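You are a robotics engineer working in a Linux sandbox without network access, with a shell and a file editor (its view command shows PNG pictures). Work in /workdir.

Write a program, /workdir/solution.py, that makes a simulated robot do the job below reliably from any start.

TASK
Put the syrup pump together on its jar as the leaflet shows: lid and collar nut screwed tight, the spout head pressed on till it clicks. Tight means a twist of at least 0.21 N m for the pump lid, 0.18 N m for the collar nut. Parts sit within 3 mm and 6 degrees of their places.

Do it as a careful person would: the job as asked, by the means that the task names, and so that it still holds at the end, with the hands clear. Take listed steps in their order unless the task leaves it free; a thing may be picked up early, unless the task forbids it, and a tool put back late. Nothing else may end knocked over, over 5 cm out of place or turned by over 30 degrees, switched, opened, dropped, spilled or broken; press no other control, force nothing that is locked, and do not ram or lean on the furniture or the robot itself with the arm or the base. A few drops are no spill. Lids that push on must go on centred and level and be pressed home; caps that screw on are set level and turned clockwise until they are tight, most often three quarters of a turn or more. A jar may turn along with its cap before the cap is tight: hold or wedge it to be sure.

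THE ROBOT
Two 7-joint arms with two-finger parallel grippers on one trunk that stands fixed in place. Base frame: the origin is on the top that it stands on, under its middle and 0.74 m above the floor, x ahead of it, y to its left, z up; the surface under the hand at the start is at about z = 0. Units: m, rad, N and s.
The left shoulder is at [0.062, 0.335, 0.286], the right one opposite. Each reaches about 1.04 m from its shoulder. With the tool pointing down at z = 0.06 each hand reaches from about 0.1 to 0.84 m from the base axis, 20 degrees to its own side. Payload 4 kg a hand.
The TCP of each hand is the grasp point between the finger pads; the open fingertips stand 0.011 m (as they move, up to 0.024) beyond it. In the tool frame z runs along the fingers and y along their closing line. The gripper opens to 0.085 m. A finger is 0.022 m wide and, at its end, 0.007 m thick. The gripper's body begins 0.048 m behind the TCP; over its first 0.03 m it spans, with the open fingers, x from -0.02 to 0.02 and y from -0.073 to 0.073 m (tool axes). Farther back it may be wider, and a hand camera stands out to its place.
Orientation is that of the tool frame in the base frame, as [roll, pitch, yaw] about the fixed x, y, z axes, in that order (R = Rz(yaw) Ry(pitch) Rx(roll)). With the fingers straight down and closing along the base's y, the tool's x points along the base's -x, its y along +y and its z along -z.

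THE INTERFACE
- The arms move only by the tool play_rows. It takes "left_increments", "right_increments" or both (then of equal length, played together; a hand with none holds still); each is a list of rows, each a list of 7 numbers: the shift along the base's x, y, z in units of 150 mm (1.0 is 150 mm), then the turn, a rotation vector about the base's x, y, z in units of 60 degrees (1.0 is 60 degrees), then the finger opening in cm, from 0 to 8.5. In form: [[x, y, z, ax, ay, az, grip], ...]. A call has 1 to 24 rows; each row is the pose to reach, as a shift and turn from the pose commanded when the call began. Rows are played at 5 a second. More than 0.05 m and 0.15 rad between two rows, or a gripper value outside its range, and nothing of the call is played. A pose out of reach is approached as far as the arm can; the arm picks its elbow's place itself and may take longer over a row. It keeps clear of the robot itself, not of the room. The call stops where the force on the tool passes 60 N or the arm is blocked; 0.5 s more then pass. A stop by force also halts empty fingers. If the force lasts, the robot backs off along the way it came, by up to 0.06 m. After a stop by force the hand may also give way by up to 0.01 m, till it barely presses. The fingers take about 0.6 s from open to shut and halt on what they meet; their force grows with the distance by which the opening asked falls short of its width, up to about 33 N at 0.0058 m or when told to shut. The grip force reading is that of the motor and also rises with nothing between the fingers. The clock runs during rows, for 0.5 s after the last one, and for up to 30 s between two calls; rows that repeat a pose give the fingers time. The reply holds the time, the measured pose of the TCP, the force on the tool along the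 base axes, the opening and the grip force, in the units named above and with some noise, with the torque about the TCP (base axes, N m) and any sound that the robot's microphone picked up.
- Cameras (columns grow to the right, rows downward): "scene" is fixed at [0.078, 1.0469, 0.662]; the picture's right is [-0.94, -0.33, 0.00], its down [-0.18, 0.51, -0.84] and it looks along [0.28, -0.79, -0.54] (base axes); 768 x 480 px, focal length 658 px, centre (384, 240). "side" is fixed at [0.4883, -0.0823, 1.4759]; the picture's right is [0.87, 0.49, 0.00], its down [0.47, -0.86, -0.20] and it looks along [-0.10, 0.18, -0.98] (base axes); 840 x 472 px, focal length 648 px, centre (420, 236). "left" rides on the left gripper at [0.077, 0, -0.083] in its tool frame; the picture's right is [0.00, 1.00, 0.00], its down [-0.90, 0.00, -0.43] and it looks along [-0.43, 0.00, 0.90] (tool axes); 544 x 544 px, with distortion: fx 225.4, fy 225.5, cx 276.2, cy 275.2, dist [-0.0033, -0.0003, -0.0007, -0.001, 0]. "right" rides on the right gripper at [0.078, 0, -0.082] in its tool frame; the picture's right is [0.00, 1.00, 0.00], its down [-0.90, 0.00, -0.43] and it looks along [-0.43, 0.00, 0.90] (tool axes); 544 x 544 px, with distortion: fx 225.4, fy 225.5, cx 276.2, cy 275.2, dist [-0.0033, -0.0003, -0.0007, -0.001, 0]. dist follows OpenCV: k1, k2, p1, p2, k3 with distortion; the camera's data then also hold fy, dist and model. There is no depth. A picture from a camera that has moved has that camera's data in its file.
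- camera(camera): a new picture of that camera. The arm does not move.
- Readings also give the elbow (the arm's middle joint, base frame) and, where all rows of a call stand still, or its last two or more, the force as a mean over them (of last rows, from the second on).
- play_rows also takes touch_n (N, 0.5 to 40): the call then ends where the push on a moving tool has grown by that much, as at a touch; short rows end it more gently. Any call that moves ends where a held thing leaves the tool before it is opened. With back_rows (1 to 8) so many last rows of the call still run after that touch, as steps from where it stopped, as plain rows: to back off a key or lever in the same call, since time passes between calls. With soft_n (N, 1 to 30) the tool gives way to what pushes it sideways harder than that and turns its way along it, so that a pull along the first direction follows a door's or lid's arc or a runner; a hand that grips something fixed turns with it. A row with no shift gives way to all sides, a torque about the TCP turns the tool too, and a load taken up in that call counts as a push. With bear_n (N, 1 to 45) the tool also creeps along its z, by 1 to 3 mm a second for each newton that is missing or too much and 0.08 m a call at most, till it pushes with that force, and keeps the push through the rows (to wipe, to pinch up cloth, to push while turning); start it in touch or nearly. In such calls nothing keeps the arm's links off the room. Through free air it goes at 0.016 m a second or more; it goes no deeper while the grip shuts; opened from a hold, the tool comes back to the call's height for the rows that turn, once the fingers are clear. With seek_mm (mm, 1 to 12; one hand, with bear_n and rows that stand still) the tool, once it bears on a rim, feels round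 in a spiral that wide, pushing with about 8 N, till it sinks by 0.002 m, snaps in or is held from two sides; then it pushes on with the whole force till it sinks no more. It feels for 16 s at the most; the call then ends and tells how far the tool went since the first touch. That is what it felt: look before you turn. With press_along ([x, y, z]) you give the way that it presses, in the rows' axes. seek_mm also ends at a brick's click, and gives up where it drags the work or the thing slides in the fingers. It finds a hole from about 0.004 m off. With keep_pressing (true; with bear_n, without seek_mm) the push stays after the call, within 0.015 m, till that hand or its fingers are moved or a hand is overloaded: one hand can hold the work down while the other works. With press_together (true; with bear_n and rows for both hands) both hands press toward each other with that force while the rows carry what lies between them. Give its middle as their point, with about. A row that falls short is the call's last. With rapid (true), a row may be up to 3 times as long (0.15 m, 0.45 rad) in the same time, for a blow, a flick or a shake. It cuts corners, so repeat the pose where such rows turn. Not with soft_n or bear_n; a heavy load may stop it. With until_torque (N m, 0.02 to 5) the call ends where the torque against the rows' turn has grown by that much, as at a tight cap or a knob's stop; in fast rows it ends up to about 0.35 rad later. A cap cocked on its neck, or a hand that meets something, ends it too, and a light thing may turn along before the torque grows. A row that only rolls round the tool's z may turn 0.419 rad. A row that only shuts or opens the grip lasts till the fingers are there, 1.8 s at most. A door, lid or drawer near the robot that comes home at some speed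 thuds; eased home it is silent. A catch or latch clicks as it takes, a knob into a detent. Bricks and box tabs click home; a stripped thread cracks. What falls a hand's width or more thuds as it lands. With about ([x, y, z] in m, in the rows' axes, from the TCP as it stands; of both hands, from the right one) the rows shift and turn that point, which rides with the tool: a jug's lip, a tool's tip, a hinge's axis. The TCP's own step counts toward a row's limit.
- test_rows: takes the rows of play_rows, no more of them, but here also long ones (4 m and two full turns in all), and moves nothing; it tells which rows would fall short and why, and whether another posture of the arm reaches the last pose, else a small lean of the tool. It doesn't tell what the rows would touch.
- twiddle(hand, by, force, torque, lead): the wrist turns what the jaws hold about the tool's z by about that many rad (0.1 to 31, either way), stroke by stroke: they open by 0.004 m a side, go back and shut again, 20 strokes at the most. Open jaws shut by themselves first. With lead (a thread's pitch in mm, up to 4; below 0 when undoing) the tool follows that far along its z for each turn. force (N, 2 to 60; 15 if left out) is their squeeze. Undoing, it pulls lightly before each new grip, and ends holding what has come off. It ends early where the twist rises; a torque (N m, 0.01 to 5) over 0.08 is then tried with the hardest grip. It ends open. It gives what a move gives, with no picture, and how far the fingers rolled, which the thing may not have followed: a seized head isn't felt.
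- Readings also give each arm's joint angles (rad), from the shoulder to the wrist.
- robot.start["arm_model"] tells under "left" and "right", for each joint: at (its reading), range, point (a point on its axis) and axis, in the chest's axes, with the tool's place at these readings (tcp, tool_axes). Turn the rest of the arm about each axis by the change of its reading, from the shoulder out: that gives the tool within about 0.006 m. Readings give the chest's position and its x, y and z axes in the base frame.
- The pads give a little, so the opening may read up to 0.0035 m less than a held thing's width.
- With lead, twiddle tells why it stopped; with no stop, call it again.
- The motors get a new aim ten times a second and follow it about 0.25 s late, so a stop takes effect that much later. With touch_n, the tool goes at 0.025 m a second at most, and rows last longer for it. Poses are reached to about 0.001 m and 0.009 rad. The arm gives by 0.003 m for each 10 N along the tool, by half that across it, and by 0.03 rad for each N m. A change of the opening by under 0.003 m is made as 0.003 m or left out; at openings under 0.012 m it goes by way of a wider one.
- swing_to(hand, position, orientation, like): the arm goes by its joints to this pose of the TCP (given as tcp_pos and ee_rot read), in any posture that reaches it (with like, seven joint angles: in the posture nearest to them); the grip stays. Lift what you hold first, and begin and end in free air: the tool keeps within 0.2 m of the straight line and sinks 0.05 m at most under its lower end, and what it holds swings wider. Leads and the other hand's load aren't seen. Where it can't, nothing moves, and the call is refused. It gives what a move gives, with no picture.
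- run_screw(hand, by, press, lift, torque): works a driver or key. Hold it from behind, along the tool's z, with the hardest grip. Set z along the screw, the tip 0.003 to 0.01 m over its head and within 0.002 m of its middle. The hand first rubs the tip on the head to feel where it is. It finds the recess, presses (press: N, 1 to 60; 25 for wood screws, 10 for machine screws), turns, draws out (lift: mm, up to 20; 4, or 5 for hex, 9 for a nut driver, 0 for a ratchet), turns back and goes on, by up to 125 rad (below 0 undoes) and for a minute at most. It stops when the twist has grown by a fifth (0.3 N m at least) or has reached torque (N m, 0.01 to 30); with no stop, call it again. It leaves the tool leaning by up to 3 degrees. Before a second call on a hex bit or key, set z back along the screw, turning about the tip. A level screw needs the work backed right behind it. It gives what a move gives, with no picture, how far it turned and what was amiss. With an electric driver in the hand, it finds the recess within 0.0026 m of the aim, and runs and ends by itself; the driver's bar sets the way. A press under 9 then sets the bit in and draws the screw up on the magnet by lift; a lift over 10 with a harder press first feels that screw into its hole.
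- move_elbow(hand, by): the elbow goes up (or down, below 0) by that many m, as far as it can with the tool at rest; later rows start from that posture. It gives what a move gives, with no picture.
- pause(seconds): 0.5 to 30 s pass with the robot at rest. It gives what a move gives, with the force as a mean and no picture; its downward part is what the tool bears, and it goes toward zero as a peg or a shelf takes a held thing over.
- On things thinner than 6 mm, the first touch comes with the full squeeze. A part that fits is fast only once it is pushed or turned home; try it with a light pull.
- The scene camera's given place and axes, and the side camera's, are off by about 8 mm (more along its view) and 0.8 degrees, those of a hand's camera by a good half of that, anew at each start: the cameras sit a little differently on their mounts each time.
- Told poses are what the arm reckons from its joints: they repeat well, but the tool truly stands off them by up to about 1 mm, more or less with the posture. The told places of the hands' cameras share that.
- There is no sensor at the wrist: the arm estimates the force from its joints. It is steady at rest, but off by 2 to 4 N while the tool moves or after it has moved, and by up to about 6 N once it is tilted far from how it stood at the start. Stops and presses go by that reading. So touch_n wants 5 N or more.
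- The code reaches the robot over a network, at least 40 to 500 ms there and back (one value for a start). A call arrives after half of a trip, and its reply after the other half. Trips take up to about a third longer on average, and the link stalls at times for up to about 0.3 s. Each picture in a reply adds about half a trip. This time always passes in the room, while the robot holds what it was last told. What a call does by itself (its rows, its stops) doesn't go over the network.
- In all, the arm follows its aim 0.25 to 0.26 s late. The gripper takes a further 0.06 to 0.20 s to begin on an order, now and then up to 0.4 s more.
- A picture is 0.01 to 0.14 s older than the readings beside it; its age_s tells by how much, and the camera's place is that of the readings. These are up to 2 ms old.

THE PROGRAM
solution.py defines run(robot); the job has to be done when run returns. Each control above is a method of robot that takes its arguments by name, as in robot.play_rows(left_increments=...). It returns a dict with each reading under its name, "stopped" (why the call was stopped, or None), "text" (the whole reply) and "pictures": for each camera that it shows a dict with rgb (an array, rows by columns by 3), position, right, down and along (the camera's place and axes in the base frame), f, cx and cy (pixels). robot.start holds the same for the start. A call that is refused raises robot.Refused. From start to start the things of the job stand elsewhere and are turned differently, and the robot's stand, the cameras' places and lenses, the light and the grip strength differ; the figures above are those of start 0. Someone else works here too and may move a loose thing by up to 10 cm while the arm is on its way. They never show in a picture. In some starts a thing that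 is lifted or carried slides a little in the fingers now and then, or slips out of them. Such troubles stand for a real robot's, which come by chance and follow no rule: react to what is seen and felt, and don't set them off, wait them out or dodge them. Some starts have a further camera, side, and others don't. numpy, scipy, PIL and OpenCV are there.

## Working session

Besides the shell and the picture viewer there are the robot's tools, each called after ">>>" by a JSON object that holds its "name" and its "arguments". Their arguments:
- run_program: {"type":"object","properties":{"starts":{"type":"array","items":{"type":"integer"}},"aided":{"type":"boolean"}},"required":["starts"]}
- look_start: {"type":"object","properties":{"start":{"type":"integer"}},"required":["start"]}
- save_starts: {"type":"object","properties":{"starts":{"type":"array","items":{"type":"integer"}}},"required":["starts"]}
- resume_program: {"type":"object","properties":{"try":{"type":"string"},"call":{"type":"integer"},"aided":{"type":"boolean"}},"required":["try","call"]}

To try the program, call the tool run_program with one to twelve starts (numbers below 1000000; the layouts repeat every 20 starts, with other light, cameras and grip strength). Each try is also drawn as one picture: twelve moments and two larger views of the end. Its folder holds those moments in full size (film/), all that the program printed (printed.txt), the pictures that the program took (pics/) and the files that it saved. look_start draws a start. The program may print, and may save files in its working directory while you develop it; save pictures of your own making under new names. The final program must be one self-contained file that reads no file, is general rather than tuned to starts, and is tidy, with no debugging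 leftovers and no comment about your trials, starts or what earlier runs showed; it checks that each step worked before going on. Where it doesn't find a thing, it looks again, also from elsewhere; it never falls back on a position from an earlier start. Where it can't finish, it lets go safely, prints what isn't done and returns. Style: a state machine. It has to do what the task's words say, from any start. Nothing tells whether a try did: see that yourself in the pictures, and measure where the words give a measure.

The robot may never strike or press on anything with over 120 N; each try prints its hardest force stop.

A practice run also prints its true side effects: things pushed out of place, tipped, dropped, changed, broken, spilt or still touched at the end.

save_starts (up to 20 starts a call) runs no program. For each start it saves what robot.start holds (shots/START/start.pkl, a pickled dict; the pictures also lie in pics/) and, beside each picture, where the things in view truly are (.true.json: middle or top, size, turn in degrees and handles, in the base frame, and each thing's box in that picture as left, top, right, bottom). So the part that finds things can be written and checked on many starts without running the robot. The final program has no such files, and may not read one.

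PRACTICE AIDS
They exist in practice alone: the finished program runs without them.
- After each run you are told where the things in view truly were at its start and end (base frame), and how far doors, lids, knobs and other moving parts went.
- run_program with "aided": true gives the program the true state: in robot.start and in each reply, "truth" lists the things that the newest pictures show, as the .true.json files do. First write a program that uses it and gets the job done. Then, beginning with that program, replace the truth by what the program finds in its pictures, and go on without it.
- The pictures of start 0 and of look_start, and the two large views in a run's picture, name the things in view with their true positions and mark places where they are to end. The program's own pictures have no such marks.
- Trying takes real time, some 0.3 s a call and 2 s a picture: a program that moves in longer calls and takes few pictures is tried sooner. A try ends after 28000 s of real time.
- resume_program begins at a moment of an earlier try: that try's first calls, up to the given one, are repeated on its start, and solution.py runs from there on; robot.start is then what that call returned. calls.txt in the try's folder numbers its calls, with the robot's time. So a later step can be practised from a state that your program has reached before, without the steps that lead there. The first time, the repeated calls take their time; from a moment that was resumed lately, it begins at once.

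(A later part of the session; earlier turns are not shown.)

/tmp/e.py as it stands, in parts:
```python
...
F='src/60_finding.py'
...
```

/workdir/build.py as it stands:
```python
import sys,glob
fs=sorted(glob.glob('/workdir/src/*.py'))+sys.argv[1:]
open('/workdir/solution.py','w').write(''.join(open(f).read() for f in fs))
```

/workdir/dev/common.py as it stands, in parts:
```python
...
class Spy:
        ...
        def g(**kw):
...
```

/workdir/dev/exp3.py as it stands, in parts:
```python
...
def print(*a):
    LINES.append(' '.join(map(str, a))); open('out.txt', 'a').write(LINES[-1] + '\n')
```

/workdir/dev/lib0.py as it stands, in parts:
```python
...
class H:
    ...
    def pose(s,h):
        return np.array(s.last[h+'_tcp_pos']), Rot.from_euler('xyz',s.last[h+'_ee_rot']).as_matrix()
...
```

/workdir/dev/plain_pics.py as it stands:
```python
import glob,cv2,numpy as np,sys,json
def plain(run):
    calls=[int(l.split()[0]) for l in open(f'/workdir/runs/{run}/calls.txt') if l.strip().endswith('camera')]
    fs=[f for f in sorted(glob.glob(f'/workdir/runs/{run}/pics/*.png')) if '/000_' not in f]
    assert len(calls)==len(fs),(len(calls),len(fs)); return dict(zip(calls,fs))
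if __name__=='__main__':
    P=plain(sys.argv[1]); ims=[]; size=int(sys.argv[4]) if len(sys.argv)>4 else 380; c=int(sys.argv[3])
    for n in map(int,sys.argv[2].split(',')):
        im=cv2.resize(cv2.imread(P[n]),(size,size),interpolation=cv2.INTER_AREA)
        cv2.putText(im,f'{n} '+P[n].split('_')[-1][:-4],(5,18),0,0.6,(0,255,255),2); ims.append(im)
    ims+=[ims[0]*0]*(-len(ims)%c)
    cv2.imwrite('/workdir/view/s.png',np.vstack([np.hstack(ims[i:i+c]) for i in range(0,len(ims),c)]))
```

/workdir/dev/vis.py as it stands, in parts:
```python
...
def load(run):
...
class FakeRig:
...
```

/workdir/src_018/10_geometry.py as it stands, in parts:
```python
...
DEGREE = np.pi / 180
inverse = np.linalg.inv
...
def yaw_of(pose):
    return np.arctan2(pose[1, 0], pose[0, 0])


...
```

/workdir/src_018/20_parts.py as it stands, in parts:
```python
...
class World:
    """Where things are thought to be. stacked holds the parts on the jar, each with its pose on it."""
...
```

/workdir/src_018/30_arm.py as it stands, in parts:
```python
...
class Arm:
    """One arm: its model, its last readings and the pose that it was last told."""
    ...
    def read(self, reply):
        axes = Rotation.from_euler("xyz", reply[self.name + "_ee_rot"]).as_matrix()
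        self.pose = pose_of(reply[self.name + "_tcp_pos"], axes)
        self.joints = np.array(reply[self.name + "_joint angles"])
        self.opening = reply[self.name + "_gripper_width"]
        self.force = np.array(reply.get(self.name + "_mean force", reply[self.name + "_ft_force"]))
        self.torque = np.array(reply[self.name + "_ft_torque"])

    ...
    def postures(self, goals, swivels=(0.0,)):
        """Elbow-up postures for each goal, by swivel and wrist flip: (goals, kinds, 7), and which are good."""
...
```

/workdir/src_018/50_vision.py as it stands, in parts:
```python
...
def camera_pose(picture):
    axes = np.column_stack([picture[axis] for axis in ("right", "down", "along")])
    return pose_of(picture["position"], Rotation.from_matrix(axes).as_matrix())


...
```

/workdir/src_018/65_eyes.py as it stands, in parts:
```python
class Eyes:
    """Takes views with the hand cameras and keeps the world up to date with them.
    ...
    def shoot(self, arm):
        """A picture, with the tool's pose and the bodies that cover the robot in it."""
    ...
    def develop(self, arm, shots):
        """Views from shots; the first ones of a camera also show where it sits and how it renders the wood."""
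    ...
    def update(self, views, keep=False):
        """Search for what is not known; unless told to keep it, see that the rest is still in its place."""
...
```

View /workdir/runs/018_start143/film.png

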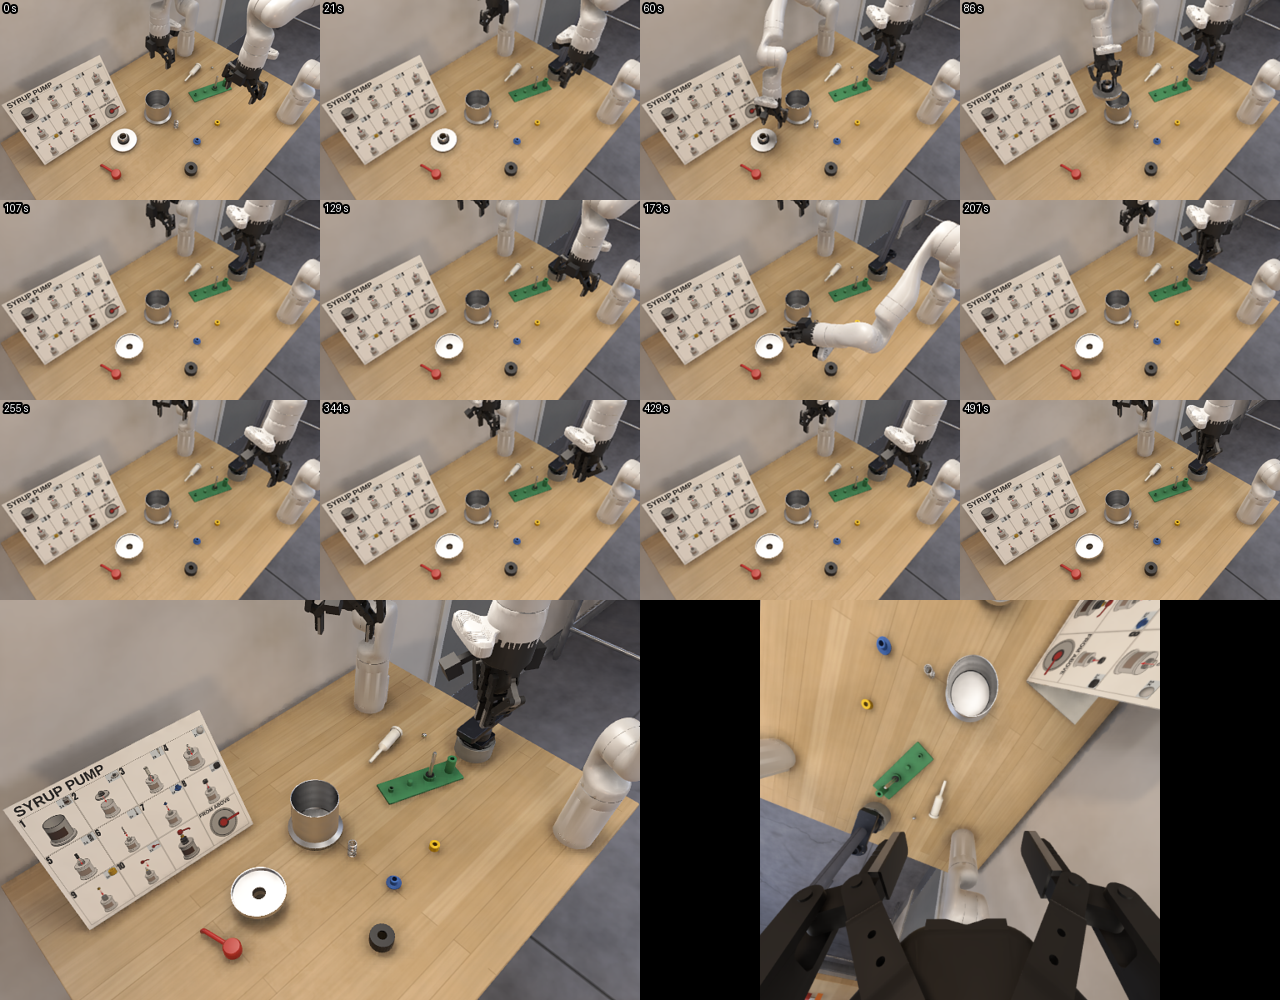

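```bash
cd /workdir && cp solution.py /tmp/sol_018.py && cat > solution.py <<'E'
import pickle
def run(robot):
    s=robot.start
    print({k:v for k,v in s.items() if k not in('pictures','arm_model')})
E
cat dev/wrap.py dev/common.py dev/drop.py dev/vis.py
```

```text
# ---- development wrapper
import builtins, traceback
np.set_printoptions(precision=1, suppress=True, linewidth=200)
STATES = 'survey search read_label choose approach grip lift set_down align insert press release screw check check_bore recover finish'.split()
MAX_SETBACKS = 5
def dev_job(robot):
    out = open('out.txt', 'w'); G = globals(); real_print = builtins.print
    def note(*a): real_print(*a, file=out, flush=True)
    def both(*a):
        note(*a)
        if not str(a[0]).startswith('   #'): real_print(*a)
    G['print'] = both; G['note'] = note
    spy = Spy(robot); job = Job(spy); job.spy = spy
    def truth(name):
        for t in spy.log[-1]['reply'].get('truth', []):
            if t['name'] == name: return truth_pose(t)
    def err(thing, T):
        U = truth(thing.name)
        if U is None or T is None: return 'no truth'
        a = np.arccos(np.clip(abs(T[:3, 2] @ U[:3, 2]) if thing is BARREL else T[:3, 2] @ U[:3, 2], -1, 1)) if thing.round or thing is SPRING else length(gap(T, U)[1])
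        c = UP * 0.0695 if thing is BARREL else thing.centre
        return f'err {(transform(T, c) - transform(U, c)) * 1000} {a / DEGREE * (thing is not BALL):.1f}deg'
    job.err = err; job.truth = truth
    E = job.eyes
    def patch(obj, name, after):
        f = obj[name] if isinstance(obj, dict) else getattr(obj, name)
        def g(*a, **k):
            r = f(*a, **k); after(r, *a, **k); return r
        obj.__setitem__(name, g) if isinstance(obj, dict) else setattr(obj, name, g)
    patch(E, 'refind', lambda r, th, *a, **k: spy.tag.startswith(('survey', 'search')) or note(f'      refind {th.name} {r[0]:.2f} {err(th, r[1])}'))
    patch(E, 'find_on_pump', lambda r, p, h, v: note(f'      on pump {p.name} {r[0]:.2f} off {(r[1][:3, 3] - UP * h) * 1000} lean {lean_of(r[1]) / DEGREE:.1f} yaw {yaw_of(r[1]) / DEGREE:.1f} {err(p, job.world.poses[JAR] @ r[1])}'))
    patch(G, 'fit_held', lambda r, p, v, i: note(f'      held {p.name} change {(transform(r, p.centre) - transform(i, p.centre)) * 1000} {length(gap(r, i)[1]) / DEGREE:.1f}deg {err(p, v.tool @ r)}'))
    patch(E, 'is_there', lambda r, th, *a: r or note(f'      NOT THERE {th.name}'))
    patch(E, 'lies_otherwise', lambda r, p, v: r and note(f'      LIES OTHERWISE {p.name} {err(p, job.world.poses[p])}'))
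    patch(G, 'bore_contrast', lambda r, *a: note(f'      bore {r:.2f}'))
    def after_label(r, v, j):
        U = truth(JAR.name); note(f'      label {r if r is None else round(r / DEGREE + 90)} true {U is not None and round(yaw_of(U) / DEGREE)}')
    patch(G, 'label_bearing', after_label)
    def after_update(r, *a, **k):
        T = {}
        for e in spy.log[-60:]:
            if e['tag'] == spy.tag: T.update({t['name']: t for t in e['reply'].get('truth', [])})
        spy.log.append(dict(n=spy.n, call='note', tag=spy.tag, args={}, reply=dict(truth=list(T.values()))))
        note('      top', (job.world.top.ravel() * 100).round(), 'walls', job.world.walls)
        for th in THINGS: note('      ', th.name, job.world.poses[th][:3, 3] * 1000 if th in job.world.poses else 'MISSING', err(th, job.world.poses.get(th)))
    patch(E, 'update', after_update)
    def after_shoot(r, arm):
        spy.log[-1]['world'] = dict(poses={t.name: T for t, T in job.world.poses.items()}, stacked={t.name: T for t, T in job.world.stacked.items()}, inside=job.inside, top=job.world.top)
    patch(E, 'shoot', after_shoot)
    patch(job, 'twist', lambda r, *a: note(f'      twist {a[0]:.2f} -> {r} total {job.turned[job.plan.part]:.2f}', spy.st(job.plan.arm)))
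    patch(job, 'lower', lambda r, *a: note('      lower', spy.st(job.plan.arm), f'foot {1000 * job.foot_height():.1f}', err(job.plan.part, job.plan.arm.pose @ job.inside)))
    def wrapped(name, f):
        def g():
            if spy.last['clock'] > 1500: raise RuntimeError('dev time limit')
            spy.tag = f'{name} {job.part.name}'; t0 = time.process_time(); note(f'#{spy.n} t={spy.last["clock"]:.0f} {spy.tag}')
            r = f(); p = job.plan
            if name == 'choose' and p: note(f'      plan {p.arm.name} {p.part.name} cost {p.cost:.2f} tilt {180 - lean_of(p.hold.pose) / DEGREE:.0f} to lean {-1 if p.target is None else lean_of(p.target) / DEGREE:.0f} w {p.hold.width:.4f} final {p.final} cpu {time.process_time() - t0:.1f}')
            if name in ('grip', 'press'): note('      ', spy.st(p.arm))
            return r
        g.__name__ = name; return g
    for name in STATES: setattr(job, name, wrapped(name, getattr(job, name)))
    return job
def run(robot):
    job = dev_job(robot)
    try: job.run()
    except Exception: print(traceback.format_exc()[-1500:])
    finally: job.spy.save()


import pickle, time
PARTS = {p.name: p for p in THINGS}
def truth_pose(t):
    part = PARTS.get(t['name']); yaw = t['yaw'] * DEGREE; tilt = t['tilt'] * DEGREE
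    R = turn(z=yaw) @ turn(x=tilt) if t['name'] != 'valve ball' else np.eye(4)
    off = shift(z=-t['size'][2] / 2)
    if part is SPOUT: off = off @ shift(x=-0.032)
    return shift(*t['centre']) @ R @ off
STD = ('clock','_tcp_pos','_ee_rot','_ft_force','_ft_torque','_gripper_width','_grip_force','_joint angles','_elbow','chest','joints allow','mean force','stops so far','taken')
class Spy:
    """Wraps the robot: logs every call."""
    def __init__(s, robot, strip=False):
        s.robot = robot; s.Refused = robot.Refused; s.start = robot.start; s.log = []; s.n = 0; s.tag = ''; s.last = robot.start
        s.truth = {t['name']: t for t in robot.start.get('truth', [])}
        s.log.append(dict(n=0, call='start', tag='', args={}, reply=robot.start))
    def __getattr__(s, name):
        f = getattr(s.robot, name)
        def g(**kw):
            s.n += 1
            try: r = f(**kw)
            except s.Refused as e:
                print('   #%d refused %s %s' % (s.n, name, e)); raise
            if 'clock' in r: s.last = r
            if name == 'camera': s.truth.update({t['name']: t for t in r.get('truth', [])})
            s.log.append(dict(n=s.n, call=name, tag=s.tag, args=kw, reply=r))
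            ex = [l for l in r['text'].split('\n') if not any(k in l.split(':')[0] for k in STD)]
            if ex: print('   #%d %s: %s' % (s.n, name, ' | '.join(ex)))
            return r
        return g
    def st(s, arm):
        l = s.last; h = arm.name
        return f"#{s.n} t={l['clock']} p={l[h+'_tcp_pos']} yaw={l[h+'_ee_rot'][2]} q7={l[h+'_joint angles'][6]} F={l[h+'_ft_force']} T={l[h+'_ft_torque']} w={l[h+'_gripper_width']} g={l[h+'_grip_force']}"
    def save(s): pickle.dump(s.log, open('log.pkl', 'wb'))


# ---- practice: let parts go on the way, to try the recovery
_plain_dev_job = dev_job
def dev_job(robot):
    job = _plain_dev_job(robot); rig = job.rig; play = rig.play
    rng = np.random.default_rng(int(robot.start['pictures']['left']['rgb'].sum()))
    weights = np.array([3, 2, 0.7, 2, 2, 3, 3, 1.5, 3]); todo = set(rng.choice(9, DROPS, replace=False, p=weights / weights.sum()))
    def dropping(arm, path, **options):
        if job.spy.tag.startswith('align') and len(arm.load) and len(path) > 4 and not options and STEPS.index(job.plan.part) in todo:
            todo.discard(STEPS.index(job.plan.part)); k = int(rng.integers(1, min(len(path), 20) - 1))
            offset, rotation = gap(arm.aim, np.asarray(path[:k + 2]))
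            grips = [0] * k + [min(8.5, 100 * arm.opening + 1.2)] * 2
            rig.call('play_rows', **{arm.name + '_increments': np.column_stack([offset / 0.15, rotation / (60 * DEGREE), grips]).tolist()})
            arm.aim, arm.aim_readings = arm.pose, 0
            reply = play(arm, [arm.aim] * 2)[1]
            note(f'      PRACTICE DROP {job.plan.part.name} row {k}/{len(path)} at {arm.pose[:3, 3] * 1000}')
            return False, dict(reply, stopped='practice drop')
        return play(arm, path, **options)
    rig.play = dropping
    return job
DROPS = 2
MAX_SETBACKS = 5
"""Offline helpers: exec the sources, load logged pictures, draw overlays."""
import glob, pickle, sys, os, time
for _f in sorted(glob.glob('/workdir/src/*.py')): exec(compile(open(_f).read(), _f, 'exec'))
exec(open('/workdir/dev/common.py').read())
sys.path.insert(0, '/workdir/dev')
from show import pics, sheet, label
np.set_printoptions(precision=2, suppress=True, linewidth=170)
RUNS = sorted(os.path.basename(d) for d in glob.glob('/workdir/runs/009_*') + glob.glob('/workdir/runs/010_*'))
def tool_of(p):
    l, c = p['last'], p['cam']
    return pose_of(l[c + '_tcp_pos'], Rotation.from_euler('xyz', l[c + '_ee_rot']).as_matrix())
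def crop(view, centre, half, size=400, marks=(), text=''):
    k = size / (2 * half); c = np.array(centre, float)
    M = np.array([[k, 0, size / 2 - k * c[0]], [0, k, size / 2 - k * c[1]]])
    im = cv2.warpAffine(view.rgb, M, (size, size), flags=cv2.INTER_CUBIC)
    for px, col in marks:
        for q in px: cv2.circle(im, tuple(np.rint((np.clip(k * (q - c) + size / 2, -999, 9999)) * 16).astype(int).tolist()), 14, col, -1, cv2.LINE_AA, 4)
    return label(im, text)
def overlay(view, shapes, pose, size=400, text='', pad=1.25, screens=()):
    P, px, n = view.edges(shapes, pose, screens)
    h = view.project(transform(pose, np.vstack([x for s in shapes for x in s.hulls]))); lo, hi = np.clip(h.min(0), 0, 544), np.clip(h.max(0), 0, 544)
    return crop(view, (lo + hi) / 2, max(8, pad * (hi - lo).max() / 2), size, [(px, (0, 255, 255))], text)
MOUNT = pickle.load(open('/workdir/dev/mount.pkl', 'rb')); _TOLD = {}
def load(run):
    P = pics(run); st = pickle.load(open(f'/workdir/runs/{run}/log.pkl', 'rb'))[0]['reply']
    for c in ('left', 'right'):
        _TOLD[run, c] = inverse(tool_of(dict(last=st, cam=c))) @ camera_pose(st['pictures'][c])
        if (run, c) not in MOUNT:
            MOUNT[run, c] = find_mount([st['pictures'][c]] + [p['pic'] for p in P if p['cam'] == c and p['last'][c + '_gripper_width'] > 0.084][:4], _TOLD[run, c])[0]
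            pickle.dump(MOUNT, open('/workdir/dev/mount.pkl', 'wb'))
    for i, p in enumerate(P):
        p['run'], p['i'] = run, i; p['tool'] = camera_pose(p['pic']) @ inverse(_TOLD[run, p['cam']]); p['w'] = p['last'][p['cam'] + '_gripper_width']
        p['T'] = {t['name']: t for t in p['truth'] or []}
    return P
def view_of(p):
    v = View(p['pic'], p['tool'] @ MOUNT[p['run'], p['cam']]); v.tool = p['tool']; v.rgb = p['pic']['rgb']
    v.block(v.free, [transform(p['tool'], h) for h in gripper_hulls(p['w'])]); return v
def true_pose(p, name):
    T = truth_pose(p['T'][name])
    if name == 'pump barrel' and T[2, 2] < 0: T = T @ shift(z=0.139) @ turn(x=np.pi)
    return T
_WOOD = {}
def full_view(p, P):
    v = view_of(p); k = p['run'], p['cam']
    if k not in _WOOD: _WOOD[k] = wood_shade([view_of(q) for q in P if q['cam'] == p['cam'] and (q['tag'].startswith('survey') or q['tag'] == '')])
    v.wood = _WOOD[k]; return v
def error(thing, T, U):
    d = (transform(T, thing.centre) - transform(U, thing.centre)) * 1000
    a = np.arccos(np.clip(T[:3, 2] @ U[:3, 2], -1, 1)) / DEGREE if thing.round or thing is SPRING else length(gap(T, U)[1]) / DEGREE
    return np.r_[d, a]

class FakeRig:
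    def __init__(s, run):
        st = pickle.load(open(f'/workdir/runs/{run}/log.pkl', 'rb'))[0]['reply']
        s.robot = type('R', (), dict(start=st))(); s.arms = [Arm(n, st) for n in ('left', 'right')]
    def picture(s, arm): return s.p['pic']
    def other(s, arm): return s.arms[arm is s.arms[0]]
def eyes_for(run):
    P = load(run); rig = FakeRig(run); world = World(rig.arms); eyes = Eyes(rig, world)
    for a in rig.arms: eyes.mounts[a] = MOUNT[run, a.name]
    def shot(p):
        for a in rig.arms: a.read(p['last'])
        rig.p = p; arm = rig.arms[p['cam'] == 'right']; return arm, eyes.shoot(arm)
    def look(p):
        arm, sh = shot(p); v = eyes.develop(arm, [sh])[0]; v.rgb = p['pic']['rgb']; return v
    for a in rig.arms: eyes.develop(a, [shot(p)[1] for p in P if p['cam'] == a.name and (p['tag'].startswith('survey') or p['tag'] == '')][:4])
    return P, eyes, look

def set_world(W, p):
    w = p['world']; W.poses = {PARTS[n]: T.copy() for n, T in w['poses'].items()}; W.stacked = {PARTS[n]: T for n, T in w['stacked'].items()}; W.top = w['top']
    if LEAFLET in W.poses and W.top is not None: W.place_wall()
def groups(P, prefix):
    out = []
    for p in P:
        if p['tag'].startswith(prefix):
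            if out and out[-1][-1]['i'] == p['i'] - 1: out[-1].append(p)
            else: out.append([p])
    return out
```

>>> {"name": "resume_program", "arguments": {"try": "018_start143", "call": 36}}

```text
start 143: the program ran to its end; ended at 75 s after 0 calls; force stops 0; side effects: pump lid is still touched; pump lid does not stay where it was left; picture: runs/019_start143/film.png
truly, at the start (base frame, m): syrup jar middle [0.49, -0.107, 0.058], turned 8.0 degrees; pump barrel middle [0.174, -0.17, 0.014], turned -80.0 degrees; pump spring middle [0.48, 0.006, 0.023], turned -69.0 degrees; pump plunger middle [0.171, -0.016, 0.054], turned 160.0 degrees; guide bush middle [0.472, 0.126, 0.013], turned 81.0 degrees; portion ring middle [0.33, 0.127, 0.008], turned 128.0 degrees; pump lid middle [0.7, -0.103, 0.022], turned 31.0 degrees; collar nut middle [0.589, 0.195, 0.014], turned 30.0 degrees; spout head middle [0.83, -0.029, 0.013], turned -75.0 degrees; drain rack middle [0.195, -0.024, 0.027], turned 160.0 degrees; leaflet middle [0.796, -0.325, 0.133], turned 177.0 degrees
truly, at the end (base frame, m): syrup jar middle [0.49, -0.107, 0.058], turned 8.0 degrees; pump barrel middle [0.174, -0.17, 0.014], turned -80.0 degrees; pump spring middle [0.48, 0.006, 0.023], turned -69.0 degrees; pump plunger middle [0.171, -0.016, 0.054], turned 160.0 degrees; guide bush middle [0.472, 0.126, 0.013], turned 81.0 degrees; portion ring middle [0.33, 0.127, 0.008], turned 128.0 degrees; pump lid middle [0.569, -0.1, 0.183], turned 64.0 degrees; collar nut middle [0.589, 0.195, 0.014], turned 30.0 degrees; spout head middle [0.83, -0.029, 0.013], turned -75.0 degrees; leaflet middle [0.796, -0.325, 0.133], turned 177.0 degrees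; drain rack middle [0.195, -0.024, 0.027], turned 160.0 degrees
{'stopped': 'stopped in row 21 (right hand): the arm was blocked (upper arm on something outside); the commanded pose is now the measured one', 'text': "clock: 75.0\nleft_tcp_pos: [0.3547, 0.1597, 0.4502]\nleft_ee_rot: [-3.14, 0.0, -0.522]\nleft_ft_force: [0.2, 0.9, 0.0]\nleft_ft_torque: [-0.08, 0.16, 0.01]\nleft_gripper_width: 0.0851\nleft_grip_force: 0.0\nleft_joint angles: [0.182, 0.089, -0.386, 1.314, 0.037, 1.745, -0.037]\nleft_elbow: [0.096, 0.3289, 0.7052]\nright_tcp_pos: [0.5647, -0.1019, 0.1987]\nright_ee_rot: [3.046, -0.395, 1.135]\nright_ft_force: [0.8, 0.7, -3.3]\nright_ft_torque: [0.24, 0.11, 0.02]\nright_gripper_width: 0.0521\nright_grip_force: 42.6\nright_joint angles: [-0.363, 0.756, -1.131, 1.682, 0.77, 0.787, 0.138]\nright_elbow: [0.3229, -0.4389, 0.596]\nright joints allow a turn about the tool's z of: [4.538, -3.316]\nthe right upper arm leant on something, up to 54 N\nchest position: [0.0001, -0.0001, 0.2859]\nchest axes: [[1.0, 0.0, 0.0], [0.0, 1.0, 0.0], [0.0, 0.0, 1.0]]\nhardest press of base, trunk or arm so far: 48 N\nstops so far: 1\nstopped in row 21 (right hand): the arm was blocked (upper arm on something outside); the commanded pose is now the measured one", 'clock': 75.0, 'left_tcp_pos': [0.3547, 0.1597, 0.4502], 'left_ee_rot': [-3.14, 0.0, -0.522], 'left_ft_force': [0.2, 0.9, 0.0], 'left_ft_torque': [-0.08, 0.16, 0.01], 'left_gripper_width': 0.0851, 'left_grip_force': 0.0, 'left_joint angles': [0.182, 0.089, -0.386, 1.314, 0.037, 1.745, -0.037], 'left_elbow': [0.096, 0.3289, 0.7052], 'right_tcp_pos': [0.5647, -0.1019, 0.1987], 'right_ee_rot': [3.046, -0.395, 1.135], 'right_ft_force': [0.8, 0.7, -3.3], 'right_ft_torque': [0.24, 0.11, 0.02], 'right_gripper_width': 0.0521, 'right_grip_force':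 42.6, 'right_joint angles': [-0.363, 0.756, -1.131, 1.682, 0.77, 0.787, 0.138], 'right_elbow': [0.3229, -0.4389, 0.596], "right joints allow a turn about the tool's z of": [4.538, -3.316], 'the right upper arm leant on something, up to 54 N': '', 'chest position': [0.0001, -0.0001, 0.2859], 'chest axes': [[1.0, 0.0, 0.0], [0.0, 1.0, 0.0], [0.0, 0.0, 1.0]], 'hardest press of base, trunk or arm so far': '48 N', 'stops so far': 1, 'stopped in row 21 (right hand)': 'the arm was blocked (upper arm on something outside); the commanded pose is now the measured one'}
```

View /workdir/runs/018_start143/film/03_86s.png

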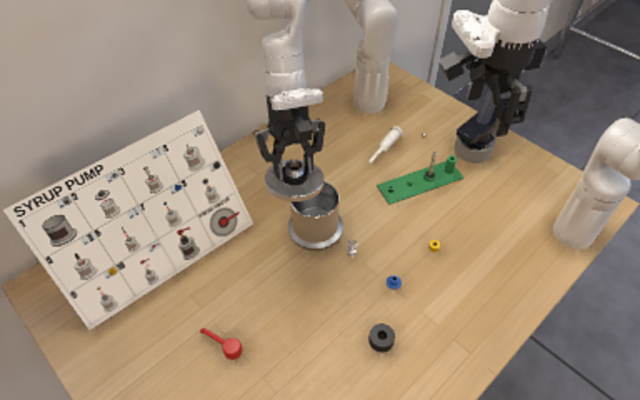

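```bash
cd /workdir && cp /tmp/sol_018.py solution.py && ls runs/018_start143/pics | head -30; cat runs/018_start143/pics/$(ls runs/018_start143/pics | grep json | sed -n 6p)
```

```text
000_left.json
000_left.png
000_right.json
000_right.png
000_scene.json
000_scene.png
000_side.json
000_side.png
003_right.json
003_right.png
007_right.json
007_right.png
010_right.json
010_right.png
014_right.json
014_right.png
017_left.json
017_left.png
021_left.json
021_left.png
024_left.json
024_left.png
028_left.json
028_left.png
034_right.json
034_right.png
037_right.json
037_right.png
064_right.json
064_right.png
{"position": [0.3297, -0.1228, 0.4449], "right": [1.0, 0.003, 0.0004], "down": [0.0025, -0.9033, 0.429], "along": [0.0016, -0.429, -0.9033], "f": 225.4, "cx": 276.2, "cy": 275.2, "fy": 225.5, "dist": [-0.0033, -0.0003, -0.0007, -0.001, 0], "model": "radial", "age_s": 0.119}
```

View /workdir/runs/018_start130/film.png

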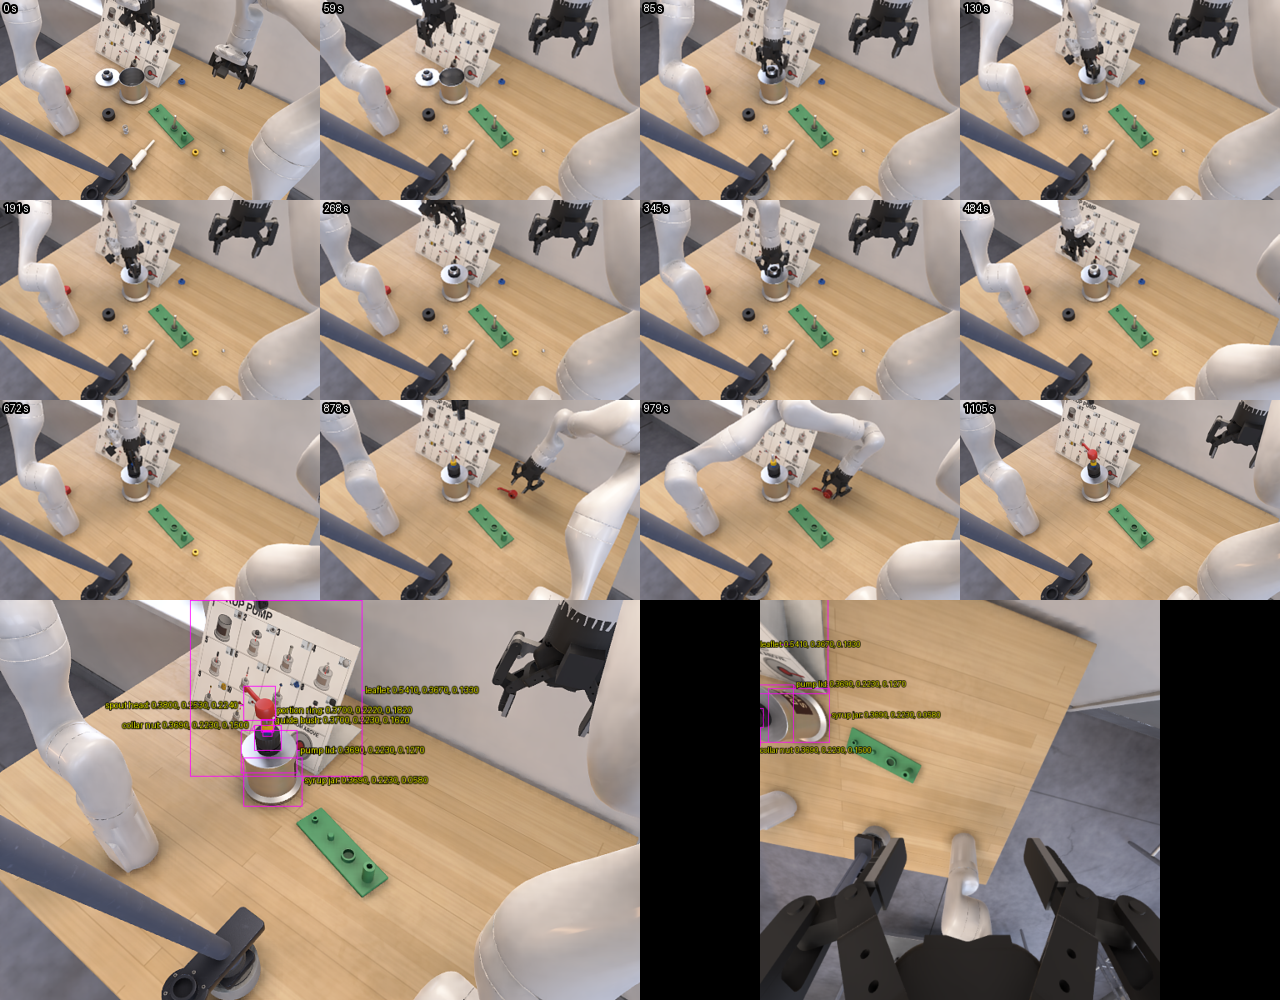

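View /workdir/runs/018_start131/film.png

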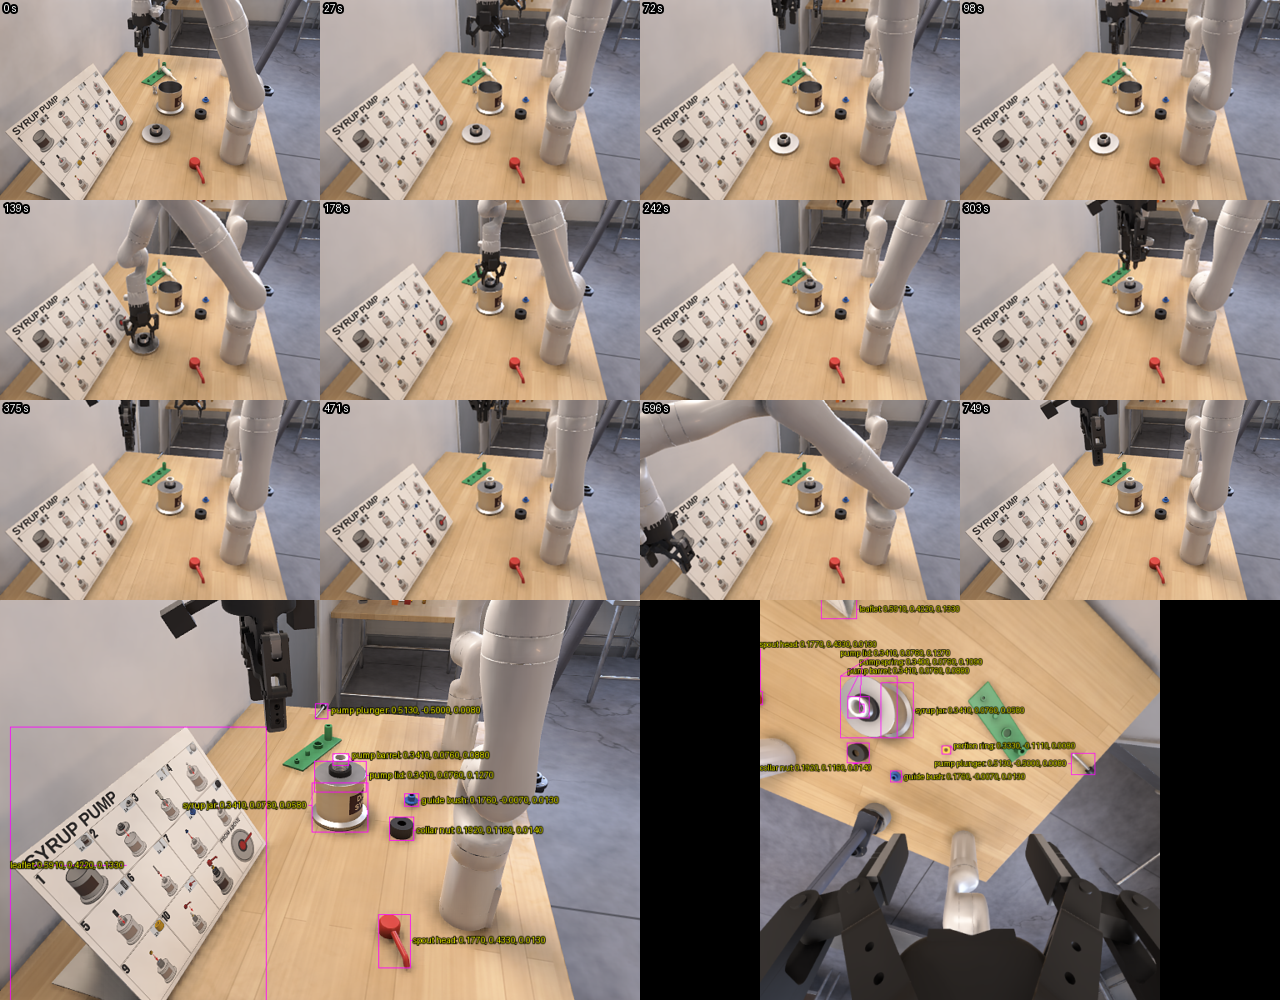

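```bash
cd /workdir && python3 build.py dev/common.py dev/wrap.py && cat dev/log.sh
```

```text
#!/bin/bash
# usage: dev/log.sh run from to  (call numbers)
awk -v a=$2 -v b=$3 '/^#[0-9]/{n=substr($1,2)+0} n>=a && n<=b' /workdir/runs/$1/out.txt | grep -v "^       [a-z]" | sed 's/; the commanded pose.*//; s/the force on the tool changed by as much as was asked/TOUCH/; s/np.float64//g' | cut -c1-${4:-190}
```

>>> {"name": "run_program", "arguments": {"starts": [130,131,143], "aided": true}}

```text
start 130: the program ran to its end; ended at 607 s after 321 calls; force stops 0; side effects: none; picture: runs/020_start130/film.png
truly, at the start (base frame, m): syrup jar middle [0.352, 0.223, 0.058], turned 91.0 degrees; pump barrel middle [0.146, -0.002, 0.014], turned -89.0 degrees; valve ball middle [0.343, -0.238, 0.007], turned 65.0 degrees; pump spring middle [0.18, 0.115, 0.023], turned -78.0 degrees; pump plunger middle [0.309, -0.031, 0.054], turned -105.0 degrees; guide bush middle [0.539, 0.086, 0.013], turned 104.0 degrees; portion ring middle [0.27, -0.157, 0.008], turned -136.0 degrees; pump lid middle [0.347, 0.384, 0.022], turned 83.0 degrees; collar nut middle [0.194, 0.225, 0.014], turned 11.0 degrees; spout head middle [0.152, 0.451, 0.013], turned -132.0 degrees; leaflet middle [0.541, 0.367, 0.133], turned -90.0 degrees; drain rack middle [0.315, -0.007, 0.027], turned -105.0 degrees
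truly, at the end (base frame, m): syrup jar middle [0.353, 0.223, 0.058], turned 90.0 degrees; pump barrel middle [0.354, 0.223, 0.088], turned -29.0 degrees; valve ball middle [0.354, 0.223, 0.091], turned -173.0 degrees; pump spring middle [0.354, 0.223, 0.109], turned -70.0 degrees; pump plunger middle [0.354, 0.223, 0.177], turned -106.0 degrees; guide bush middle [0.354, 0.223, 0.162], turned 148.0 degrees; portion ring middle [0.354, 0.223, 0.182], turned -47.0 degrees; pump lid middle [0.353, 0.223, 0.127], turned -112.0 degrees; collar nut middle [0.353, 0.223, 0.15], turned -23.0 degrees; spout head middle [0.353, 0.255, 0.224], turned 91.0 degrees
the pump is put together

start 131: the program ran to its end; ended at 668 s after 366 calls; force stops 0; side effects: none; picture: runs/020_start131/film.png
truly, at the start (base frame, m): syrup jar middle [0.34, 0.076, 0.058], turned -95.0 degrees; pump barrel middle [0.397, -0.227, 0.016], turned 49.0 degrees; valve ball middle [0.246, -0.231, 0.007], turned -121.0 degrees; pump spring middle [0.439, -0.031, 0.023], turned -173.0 degrees; pump plunger middle [0.463, -0.24, 0.054], turned -109.0 degrees; guide bush middle [0.176, -0.007, 0.013], turned 178.0 degrees; portion ring middle [0.333, -0.111, 0.008], turned 120.0 degrees; pump lid middle [0.36, 0.278, 0.022], turned -81.0 degrees; collar nut middle [0.192, 0.116, 0.014], turned 48.0 degrees; spout head middle [0.177, 0.433, 0.013], turned 117.0 degrees; drain rack middle [0.472, -0.217, 0.027], turned -109.0 degrees; leaflet middle [0.591, 0.422, 0.133], turned -95.0 degrees
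truly, at the end (base frame, m): syrup jar middle [0.341, 0.076, 0.058], turned -95.0 degrees; pump barrel middle [0.341, 0.076, 0.088], turned -119.0 degrees; pump spring middle [0.341, 0.077, 0.109], turned -180.0 degrees; pump plunger middle [0.34, 0.077, 0.177], turned -105.0 degrees; guide bush middle [0.341, 0.077, 0.162], turned 167.0 degrees; portion ring middle [0.341, 0.077, 0.182], turned 96.0 degrees; pump lid middle [0.341, 0.076, 0.127], turned 95.0 degrees; collar nut middle [0.341, 0.076, 0.15], turned 11.0 degrees; spout head middle [0.339, 0.045, 0.223], turned -93.0 degrees
approach: the portion ring is not where it was
the pump is put together

start 143: the program ran to its end; ended at 707 s after 398 calls; force stops 0; side effects: none; picture: runs/020_start143/film.png
truly, at the start (base frame, m): syrup jar middle [0.49, -0.107, 0.058], turned 8.0 degrees; pump barrel middle [0.174, -0.17, 0.014], turned -80.0 degrees; pump spring middle [0.48, 0.006, 0.023], turned -69.0 degrees; pump plunger middle [0.171, -0.016, 0.054], turned 160.0 degrees; guide bush middle [0.472, 0.126, 0.013], turned 81.0 degrees; portion ring middle [0.33, 0.127, 0.008], turned 128.0 degrees; pump lid middle [0.7, -0.103, 0.022], turned 31.0 degrees; collar nut middle [0.589, 0.195, 0.014], turned 30.0 degrees; spout head middle [0.83, -0.029, 0.013], turned -75.0 degrees; drain rack middle [0.195, -0.024, 0.027], turned 160.0 degrees; leaflet middle [0.796, -0.325, 0.133], turned 177.0 degrees
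truly, at the end (base frame, m): syrup jar middle [0.49, -0.106, 0.058], turned 8.0 degrees; pump barrel middle [0.489, -0.107, 0.088], turned -25.0 degrees; pump plunger middle [0.489, -0.107, 0.177], turned 81.0 degrees; guide bush middle [0.489, -0.107, 0.162], turned 35.0 degrees; portion ring middle [0.489, -0.107, 0.182], turned 158.0 degrees; pump lid middle [0.49, -0.106, 0.127], turned -123.0 degrees; collar nut middle [0.49, -0.106, 0.15], turned -30.0 degrees; spout head middle [0.52, -0.103, 0.224], turned 7.0 degrees
approach: the pump lid is not where it was
the pump is put together
```

```bash
cd /workdir && python3 build.py && grep -h "top \[" runs/020_start143/out.txt; grep -h "leaflet" runs/020_start143/out.txt; for r in runs/016_start10[1-3] runs/015_start9[23] runs/014_start*[123]; do echo $r; grep -h "top \[" $r/out.txt | head -1; done; cat dev/show.py
```

```text
      top [-14. -48. 111.  40.] walls [(array([-0., -1., -0.]), np.float64(0.4700000000000227))]
      top [-14. -48. 111.  40.] walls [(array([-0., -1., -0.]), np.float64(0.4700000000000227))]
       leaflet [ 797.6 -323.2   -1. ] no truth
       leaflet [ 797.3 -323.2   -0.9] err [ 1.2  1.8 -1.4] 0.2deg
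runs/016_start101
      top [-14. -48. 111.  40.] walls [(array([-0., -1., -0.]), np.float64(0.4700000000000227))]
runs/016_start102
      top [-14. -48. 111.  40.] walls [(array([-0., -1., -0.]), np.float64(0.4700000000000227))]
runs/016_start103
      top [-14. -48. 111.  40.] walls [(array([-0., -1., -0.]), np.float64(0.4700000000000227))]
runs/015_start92
      top [-14. -48. 111.  40.] walls [(array([-0., -1., -0.]), np.float64(0.4650000000000228))]
runs/015_start93
      top [-14. -48. 111.  40.] walls [(array([-0., -1., -0.]), np.float64(0.4700000000000227))]
runs/014_start73
      top [-14. -48. 111.  40.] walls [(array([-0., -1., -0.]), np.float64(0.4650000000000228))]
runs/014_start81
      top [-13. -48. 112.  40.] walls [(array([-0., -1.,  0.]), np.float64(0.4700000000000227))]
runs/014_start82
      top [-14. -48. 111.  40.] walls [(array([ 0., -1., -0.]), np.float64(0.4700000000000227))]
runs/014_start83
      top [-13. -48. 112.  40.] walls [(array([-0., -1., -0.]), np.float64(0.4650000000000228))]
runs/014_start91
      top [ -9. -54.  79.  71.] walls [(array([ 1., -0., -0.]), np.float64(0.7750000000000006))]
import sys, pickle, numpy as np, cv2
def pics(run):
    L = pickle.load(open(f'/workdir/runs/{run}/log.pkl','rb')); out=[]; last=L[0]['reply']
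    for e in L:
        r=e['reply']
        if 'clock' in r: last=r
        if e['call']=='camera':
            for k,p in r['pictures'].items(): out.append(dict(n=e['n'],tag=e['tag'],cam=k,pic=p,last=last,truth=r.get('truth'),world=e.get('world')))
    return out
def sheet(ims, cols, path):
    h=max(i.shape[0] for i in ims); w=max(i.shape[1] for i in ims); rows=-(-len(ims)//cols)
    S=np.zeros((rows*h,cols*w,3),np.uint8)
    for k,i in enumerate(ims): S[k//cols*h:k//cols*h+i.shape[0],k%cols*w:k%cols*w+i.shape[1]]=i
    cv2.imwrite(path,S[...,::-1])
def label(im,t):
    im=np.ascontiguousarray(im).copy(); cv2.putText(im,t,(4,14),0,0.45,(0,0,0),3); cv2.putText(im,t,(4,14),0,0.45,(255,255,0),1); return im
if __name__=='__main__':
    P=pics(sys.argv[1])
    if len(sys.argv)==2:
        for i,p in enumerate(P): print(i,p['n'],p['tag'],p['cam'])
    else:
        idx=[int(a) for a in sys.argv[2].split(',')]
        sheet([label(P[i]['pic']['rgb'],f"{i} {P[i]['tag']} {P[i]['cam']}") for i in idx],int(sys.argv[3]) if len(sys.argv)>3 else 3,'/workdir/view/s.png')
```

```bash
cd /workdir && export OMP_NUM_THREADS=1 && cat > dev/plain.py <<'E'
"""Offline eyes for a plain run's pictures; joints are guessed by IK, the start is taken from shots/ or a logged run."""
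import json
from plain_pics import plain
def plain_pic(f):
    p=json.load(open(f[:-4]+'.json')); p['rgb']=cv2.imread(f)[...,::-1].copy(); return p
def plain_eyes(run):
    n=int(run.split('start')[1]); logs=sorted(glob.glob(f'/workdir/runs/*_start{n}/log.pkl'))
    st=pickle.load(open(logs[0],'rb'))[0]['reply'] if logs else pickle.load(open(f'/workdir/shots/{n}/start.pkl','rb'))
    rig=FakeRig.__new__(FakeRig); rig.robot=type('R',(),dict(start=st))(); rig.arms=[Arm(k,st) for k in ('left','right')]
    world=World(rig.arms); eyes=Eyes(rig,world); F=plain(run)
    def shot(call,opening=0.085):
        arm=rig.arms['right' in F[call]]; pic=plain_pic(F[call]); rig.p=dict(pic=pic)
        arm.pose=camera_pose(pic)@inverse(eyes.told[arm]); q,g=arm.postures(arm.pose[None])
        if g.any(): arm.joints=q[g][0]
        arm.opening=opening; return arm,eyes.shoot(arm)
    def looks(calls,opening=0.085):
        S=[shot(c,opening) for c in calls]; V=[]
        for a in rig.arms[::-1]:
            mine=[s for b,s in S if b is a]
            if mine:
                W=eyes.develop(a,mine)
                for v,s in zip(W,mine): v.rgb=s[0]['rgb']
                V+=W
        return V
    return sorted(F),eyes,looks
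E
cat > /tmp/t.py <<'E'
exec(open('/workdir/dev/vis.py').read()); exec(open('/workdir/dev/plain.py').read())
C,eyes,looks=plain_eyes('018_start143'); V=looks(C[:8]); eyes.update(V); W=eyes.world
print(W.top,W.walls)
for t,T in W.poses.items(): print(t.name,T[:3,3]*1000,yaw_of(T)/DEGREE)
pickle.dump({t.name:T for t,T in W.poses.items()},open('/tmp/w143.pkl','wb'))
E
python3 /tmp/t.py; python3 - <<'E'
import pickle
L=pickle.load(open('/workdir/runs/020_start143/log.pkl','rb'))
for e in L[22:50]:
    r=e['reply']
    if 'clock' in r: print(e['n'],e['call'],e['tag'],r['clock'],r['right_tcp_pos'],r['right_ee_rot'],r['right_joint angles'],r['right_elbow'])
E
```

```text
[[-0.14 -0.48]
 [ 1.11  0.4 ]] [(array([-0., -1., -0.]), np.float64(0.4700000000000227))]
syrup jar [ 489.02 -106.02    0.07] 0.0005844511913668153
leaflet [ 797.96 -323.12   -0.97] 177.28115843542145
pump lid [ 698.93 -102.47    0.14] 32.727538299456285
drain rack [194.15 -24.46  -0.01] 159.62702047749428
collar nut [587.57 195.01   0.14] 138.45926434813794
pump barrel [ 242.41 -158.35   11.02] -170.23730340926636
spout head [821.56   2.41   0.04] -74.03794168152672
guide bush [470.8  126.54   0.13] 8.721879485662108e-05
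portion ring [329.56 127.42   0.08] 7.147338232169534e-05
pump plunger [170.55 -15.09   7.97] 159.62830611470977
pump spring [479.36   5.82  -0.34] 25.53717514283536
valve ball [  52.95 -123.06   -0.01] 0.2083664653593674
22 play_rows survey pump lid 29.7 [0.3, -0.2002, 0.36] [-3.136, -0.002, -1.567] [-0.269, -0.106, -0.665, 1.763, -0.063, 1.459, -1.955] [0.011, -0.3241, 0.704]
23 play_rows survey pump lid 30.5 [0.3, -0.2002, 0.3601] [-3.136, -0.002, -1.567] [-0.269, -0.106, -0.665, 1.763, -0.063, 1.459, -1.955] [0.011, -0.3241, 0.704]
25 play_rows approach pump lid 55.0 [0.3, -0.2002, 0.3601] [-3.136, -0.002, -1.567] [-0.269, -0.106, -0.665, 1.763, -0.063, 1.459, -1.955] [0.011, -0.3241, 0.704]
26 play_rows approach pump lid 59.6 [0.6479, -0.0966, 0.0978] [-3.14, -0.26, 0.527] [0.038, 0.883, -0.6, 1.389, 0.609, 0.778, -0.262] [0.3831, -0.324, 0.556]
27 play_rows approach pump lid 60.4 [0.6479, -0.097, 0.0982] [-3.14, -0.26, 0.525] [0.037, 0.881, -0.6, 1.391, 0.609, 0.778, -0.262] [0.3829, -0.325, 0.556]
29 play_rows survey pump lid 64.1 [0.6481, -0.0969, 0.2594] [-3.14, -0.26, 0.525] [0.012, 0.73, -0.717, 1.143, 0.496, 1.164, -0.147] [0.338, -0.334, 0.6021]
30 swing_to survey pump lid 73.3 [0.3598, -0.22, 0.3602] [3.14, 0.004, -3.14] [0.267, 0.016, -0.082, 1.672, 0.002, 1.449, 2.794] [0.0669, -0.334, 0.7069]
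31 play_rows survey pump lid 74.1 [0.36, -0.22, 0.36] [-3.136, -0.003, 3.142] [0.269, 0.023, -0.084, 1.665, 0.005, 1.457, 2.789] [0.0701, -0.3331, 0.7059]
32 play_rows survey pump lid 74.9 [0.36, -0.22, 0.3601] [-3.136, -0.002, 3.142] [0.269, 0.023, -0.084, 1.667, 0.005, 1.457, 2.789] [0.0701, -0.333, 0.7071]
34 play_rows survey pump lid 80.7 [0.3394, -0.2051, 0.3601] [-3.14, -0.005, -0.189] [0.291, -0.016, -0.122, 1.703, -0.002, 1.449, -0.6] [0.0549, -0.3369, 0.7069]
35 play_rows survey pump lid 83.3 [0.3299, -0.2, 0.3593] [-3.141, 0.002, -1.571] [0.278, -0.026, -0.161, 1.716, -0.005, 1.45, -2.007] [0.05, -0.3382, 0.706]
36 play_rows survey pump lid 84.1 [0.3299, -0.2, 0.3594] [3.14, 0.002, -1.567] [0.278, -0.026, -0.159, 1.716, -0.007, 1.452, -2.004] [0.05, -0.3382, 0.706]
38 play_rows survey pump lid 87.5 [0.3798, -0.2404, 0.3602] [3.14, 0.0, 0.005] [0.182, 0.049, -0.093, 1.637, 0.005, 1.454, -0.271] [0.081, -0.3319, 0.7061]
39 play_rows survey pump lid 88.3 [0.3795, -0.2402, 0.3603] [3.14, -0.002, 0.005] [0.182, 0.049, -0.094, 1.639, 0.005, 1.454, -0.272] [0.081, -0.3319, 0.7061]
41 play_rows survey pump lid 91.7 [0.2997, -0.2001, 0.3599] [3.134, 0.0, 1.575] [0.401, -0.098, -0.084, 1.778, -0.005, 1.454, 1.091] [0.0241, -0.351, 0.705]
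42 play_rows survey pump lid 92.5 [0.3001, -0.2002, 0.36] [3.136, 0.0, 1.571] [0.4, -0.096, -0.084, 1.778, -0.005, 1.454, 1.089] [0.0241, -0.351, 0.705]
44 play_rows survey pump lid 95.5 [0.3885, -0.2423, 0.4498] [-3.14, 0.0, 0.262] [0.272, 0.072, 0.019, 1.326, -0.002, 1.744, 0.009] [0.0899, -0.3271, 0.7059]
45 play_rows survey pump lid 100.2 [0.3883, -0.242, 0.4495] [-3.141, 0.0, 0.266] [0.274, 0.072, 0.017, 1.328, -0.002, 1.742, 0.009] [0.0899, -0.3271, 0.7059]
46 play_rows survey pump lid 101.0 [0.3884, -0.242, 0.4495] [-3.141, 0.0, 0.266] [0.274, 0.072, 0.017, 1.328, -0.002, 1.742, 0.009] [0.0899, -0.3271, 0.7059]
48 play_rows survey pump lid 106.8 [0.3883, -0.242, 0.4495] [-3.141, 0.0, 0.266] [0.274, 0.072, 0.017, 1.328, -0.002, 1.742, 0.009] [0.0899, -0.3271, 0.7059]
```

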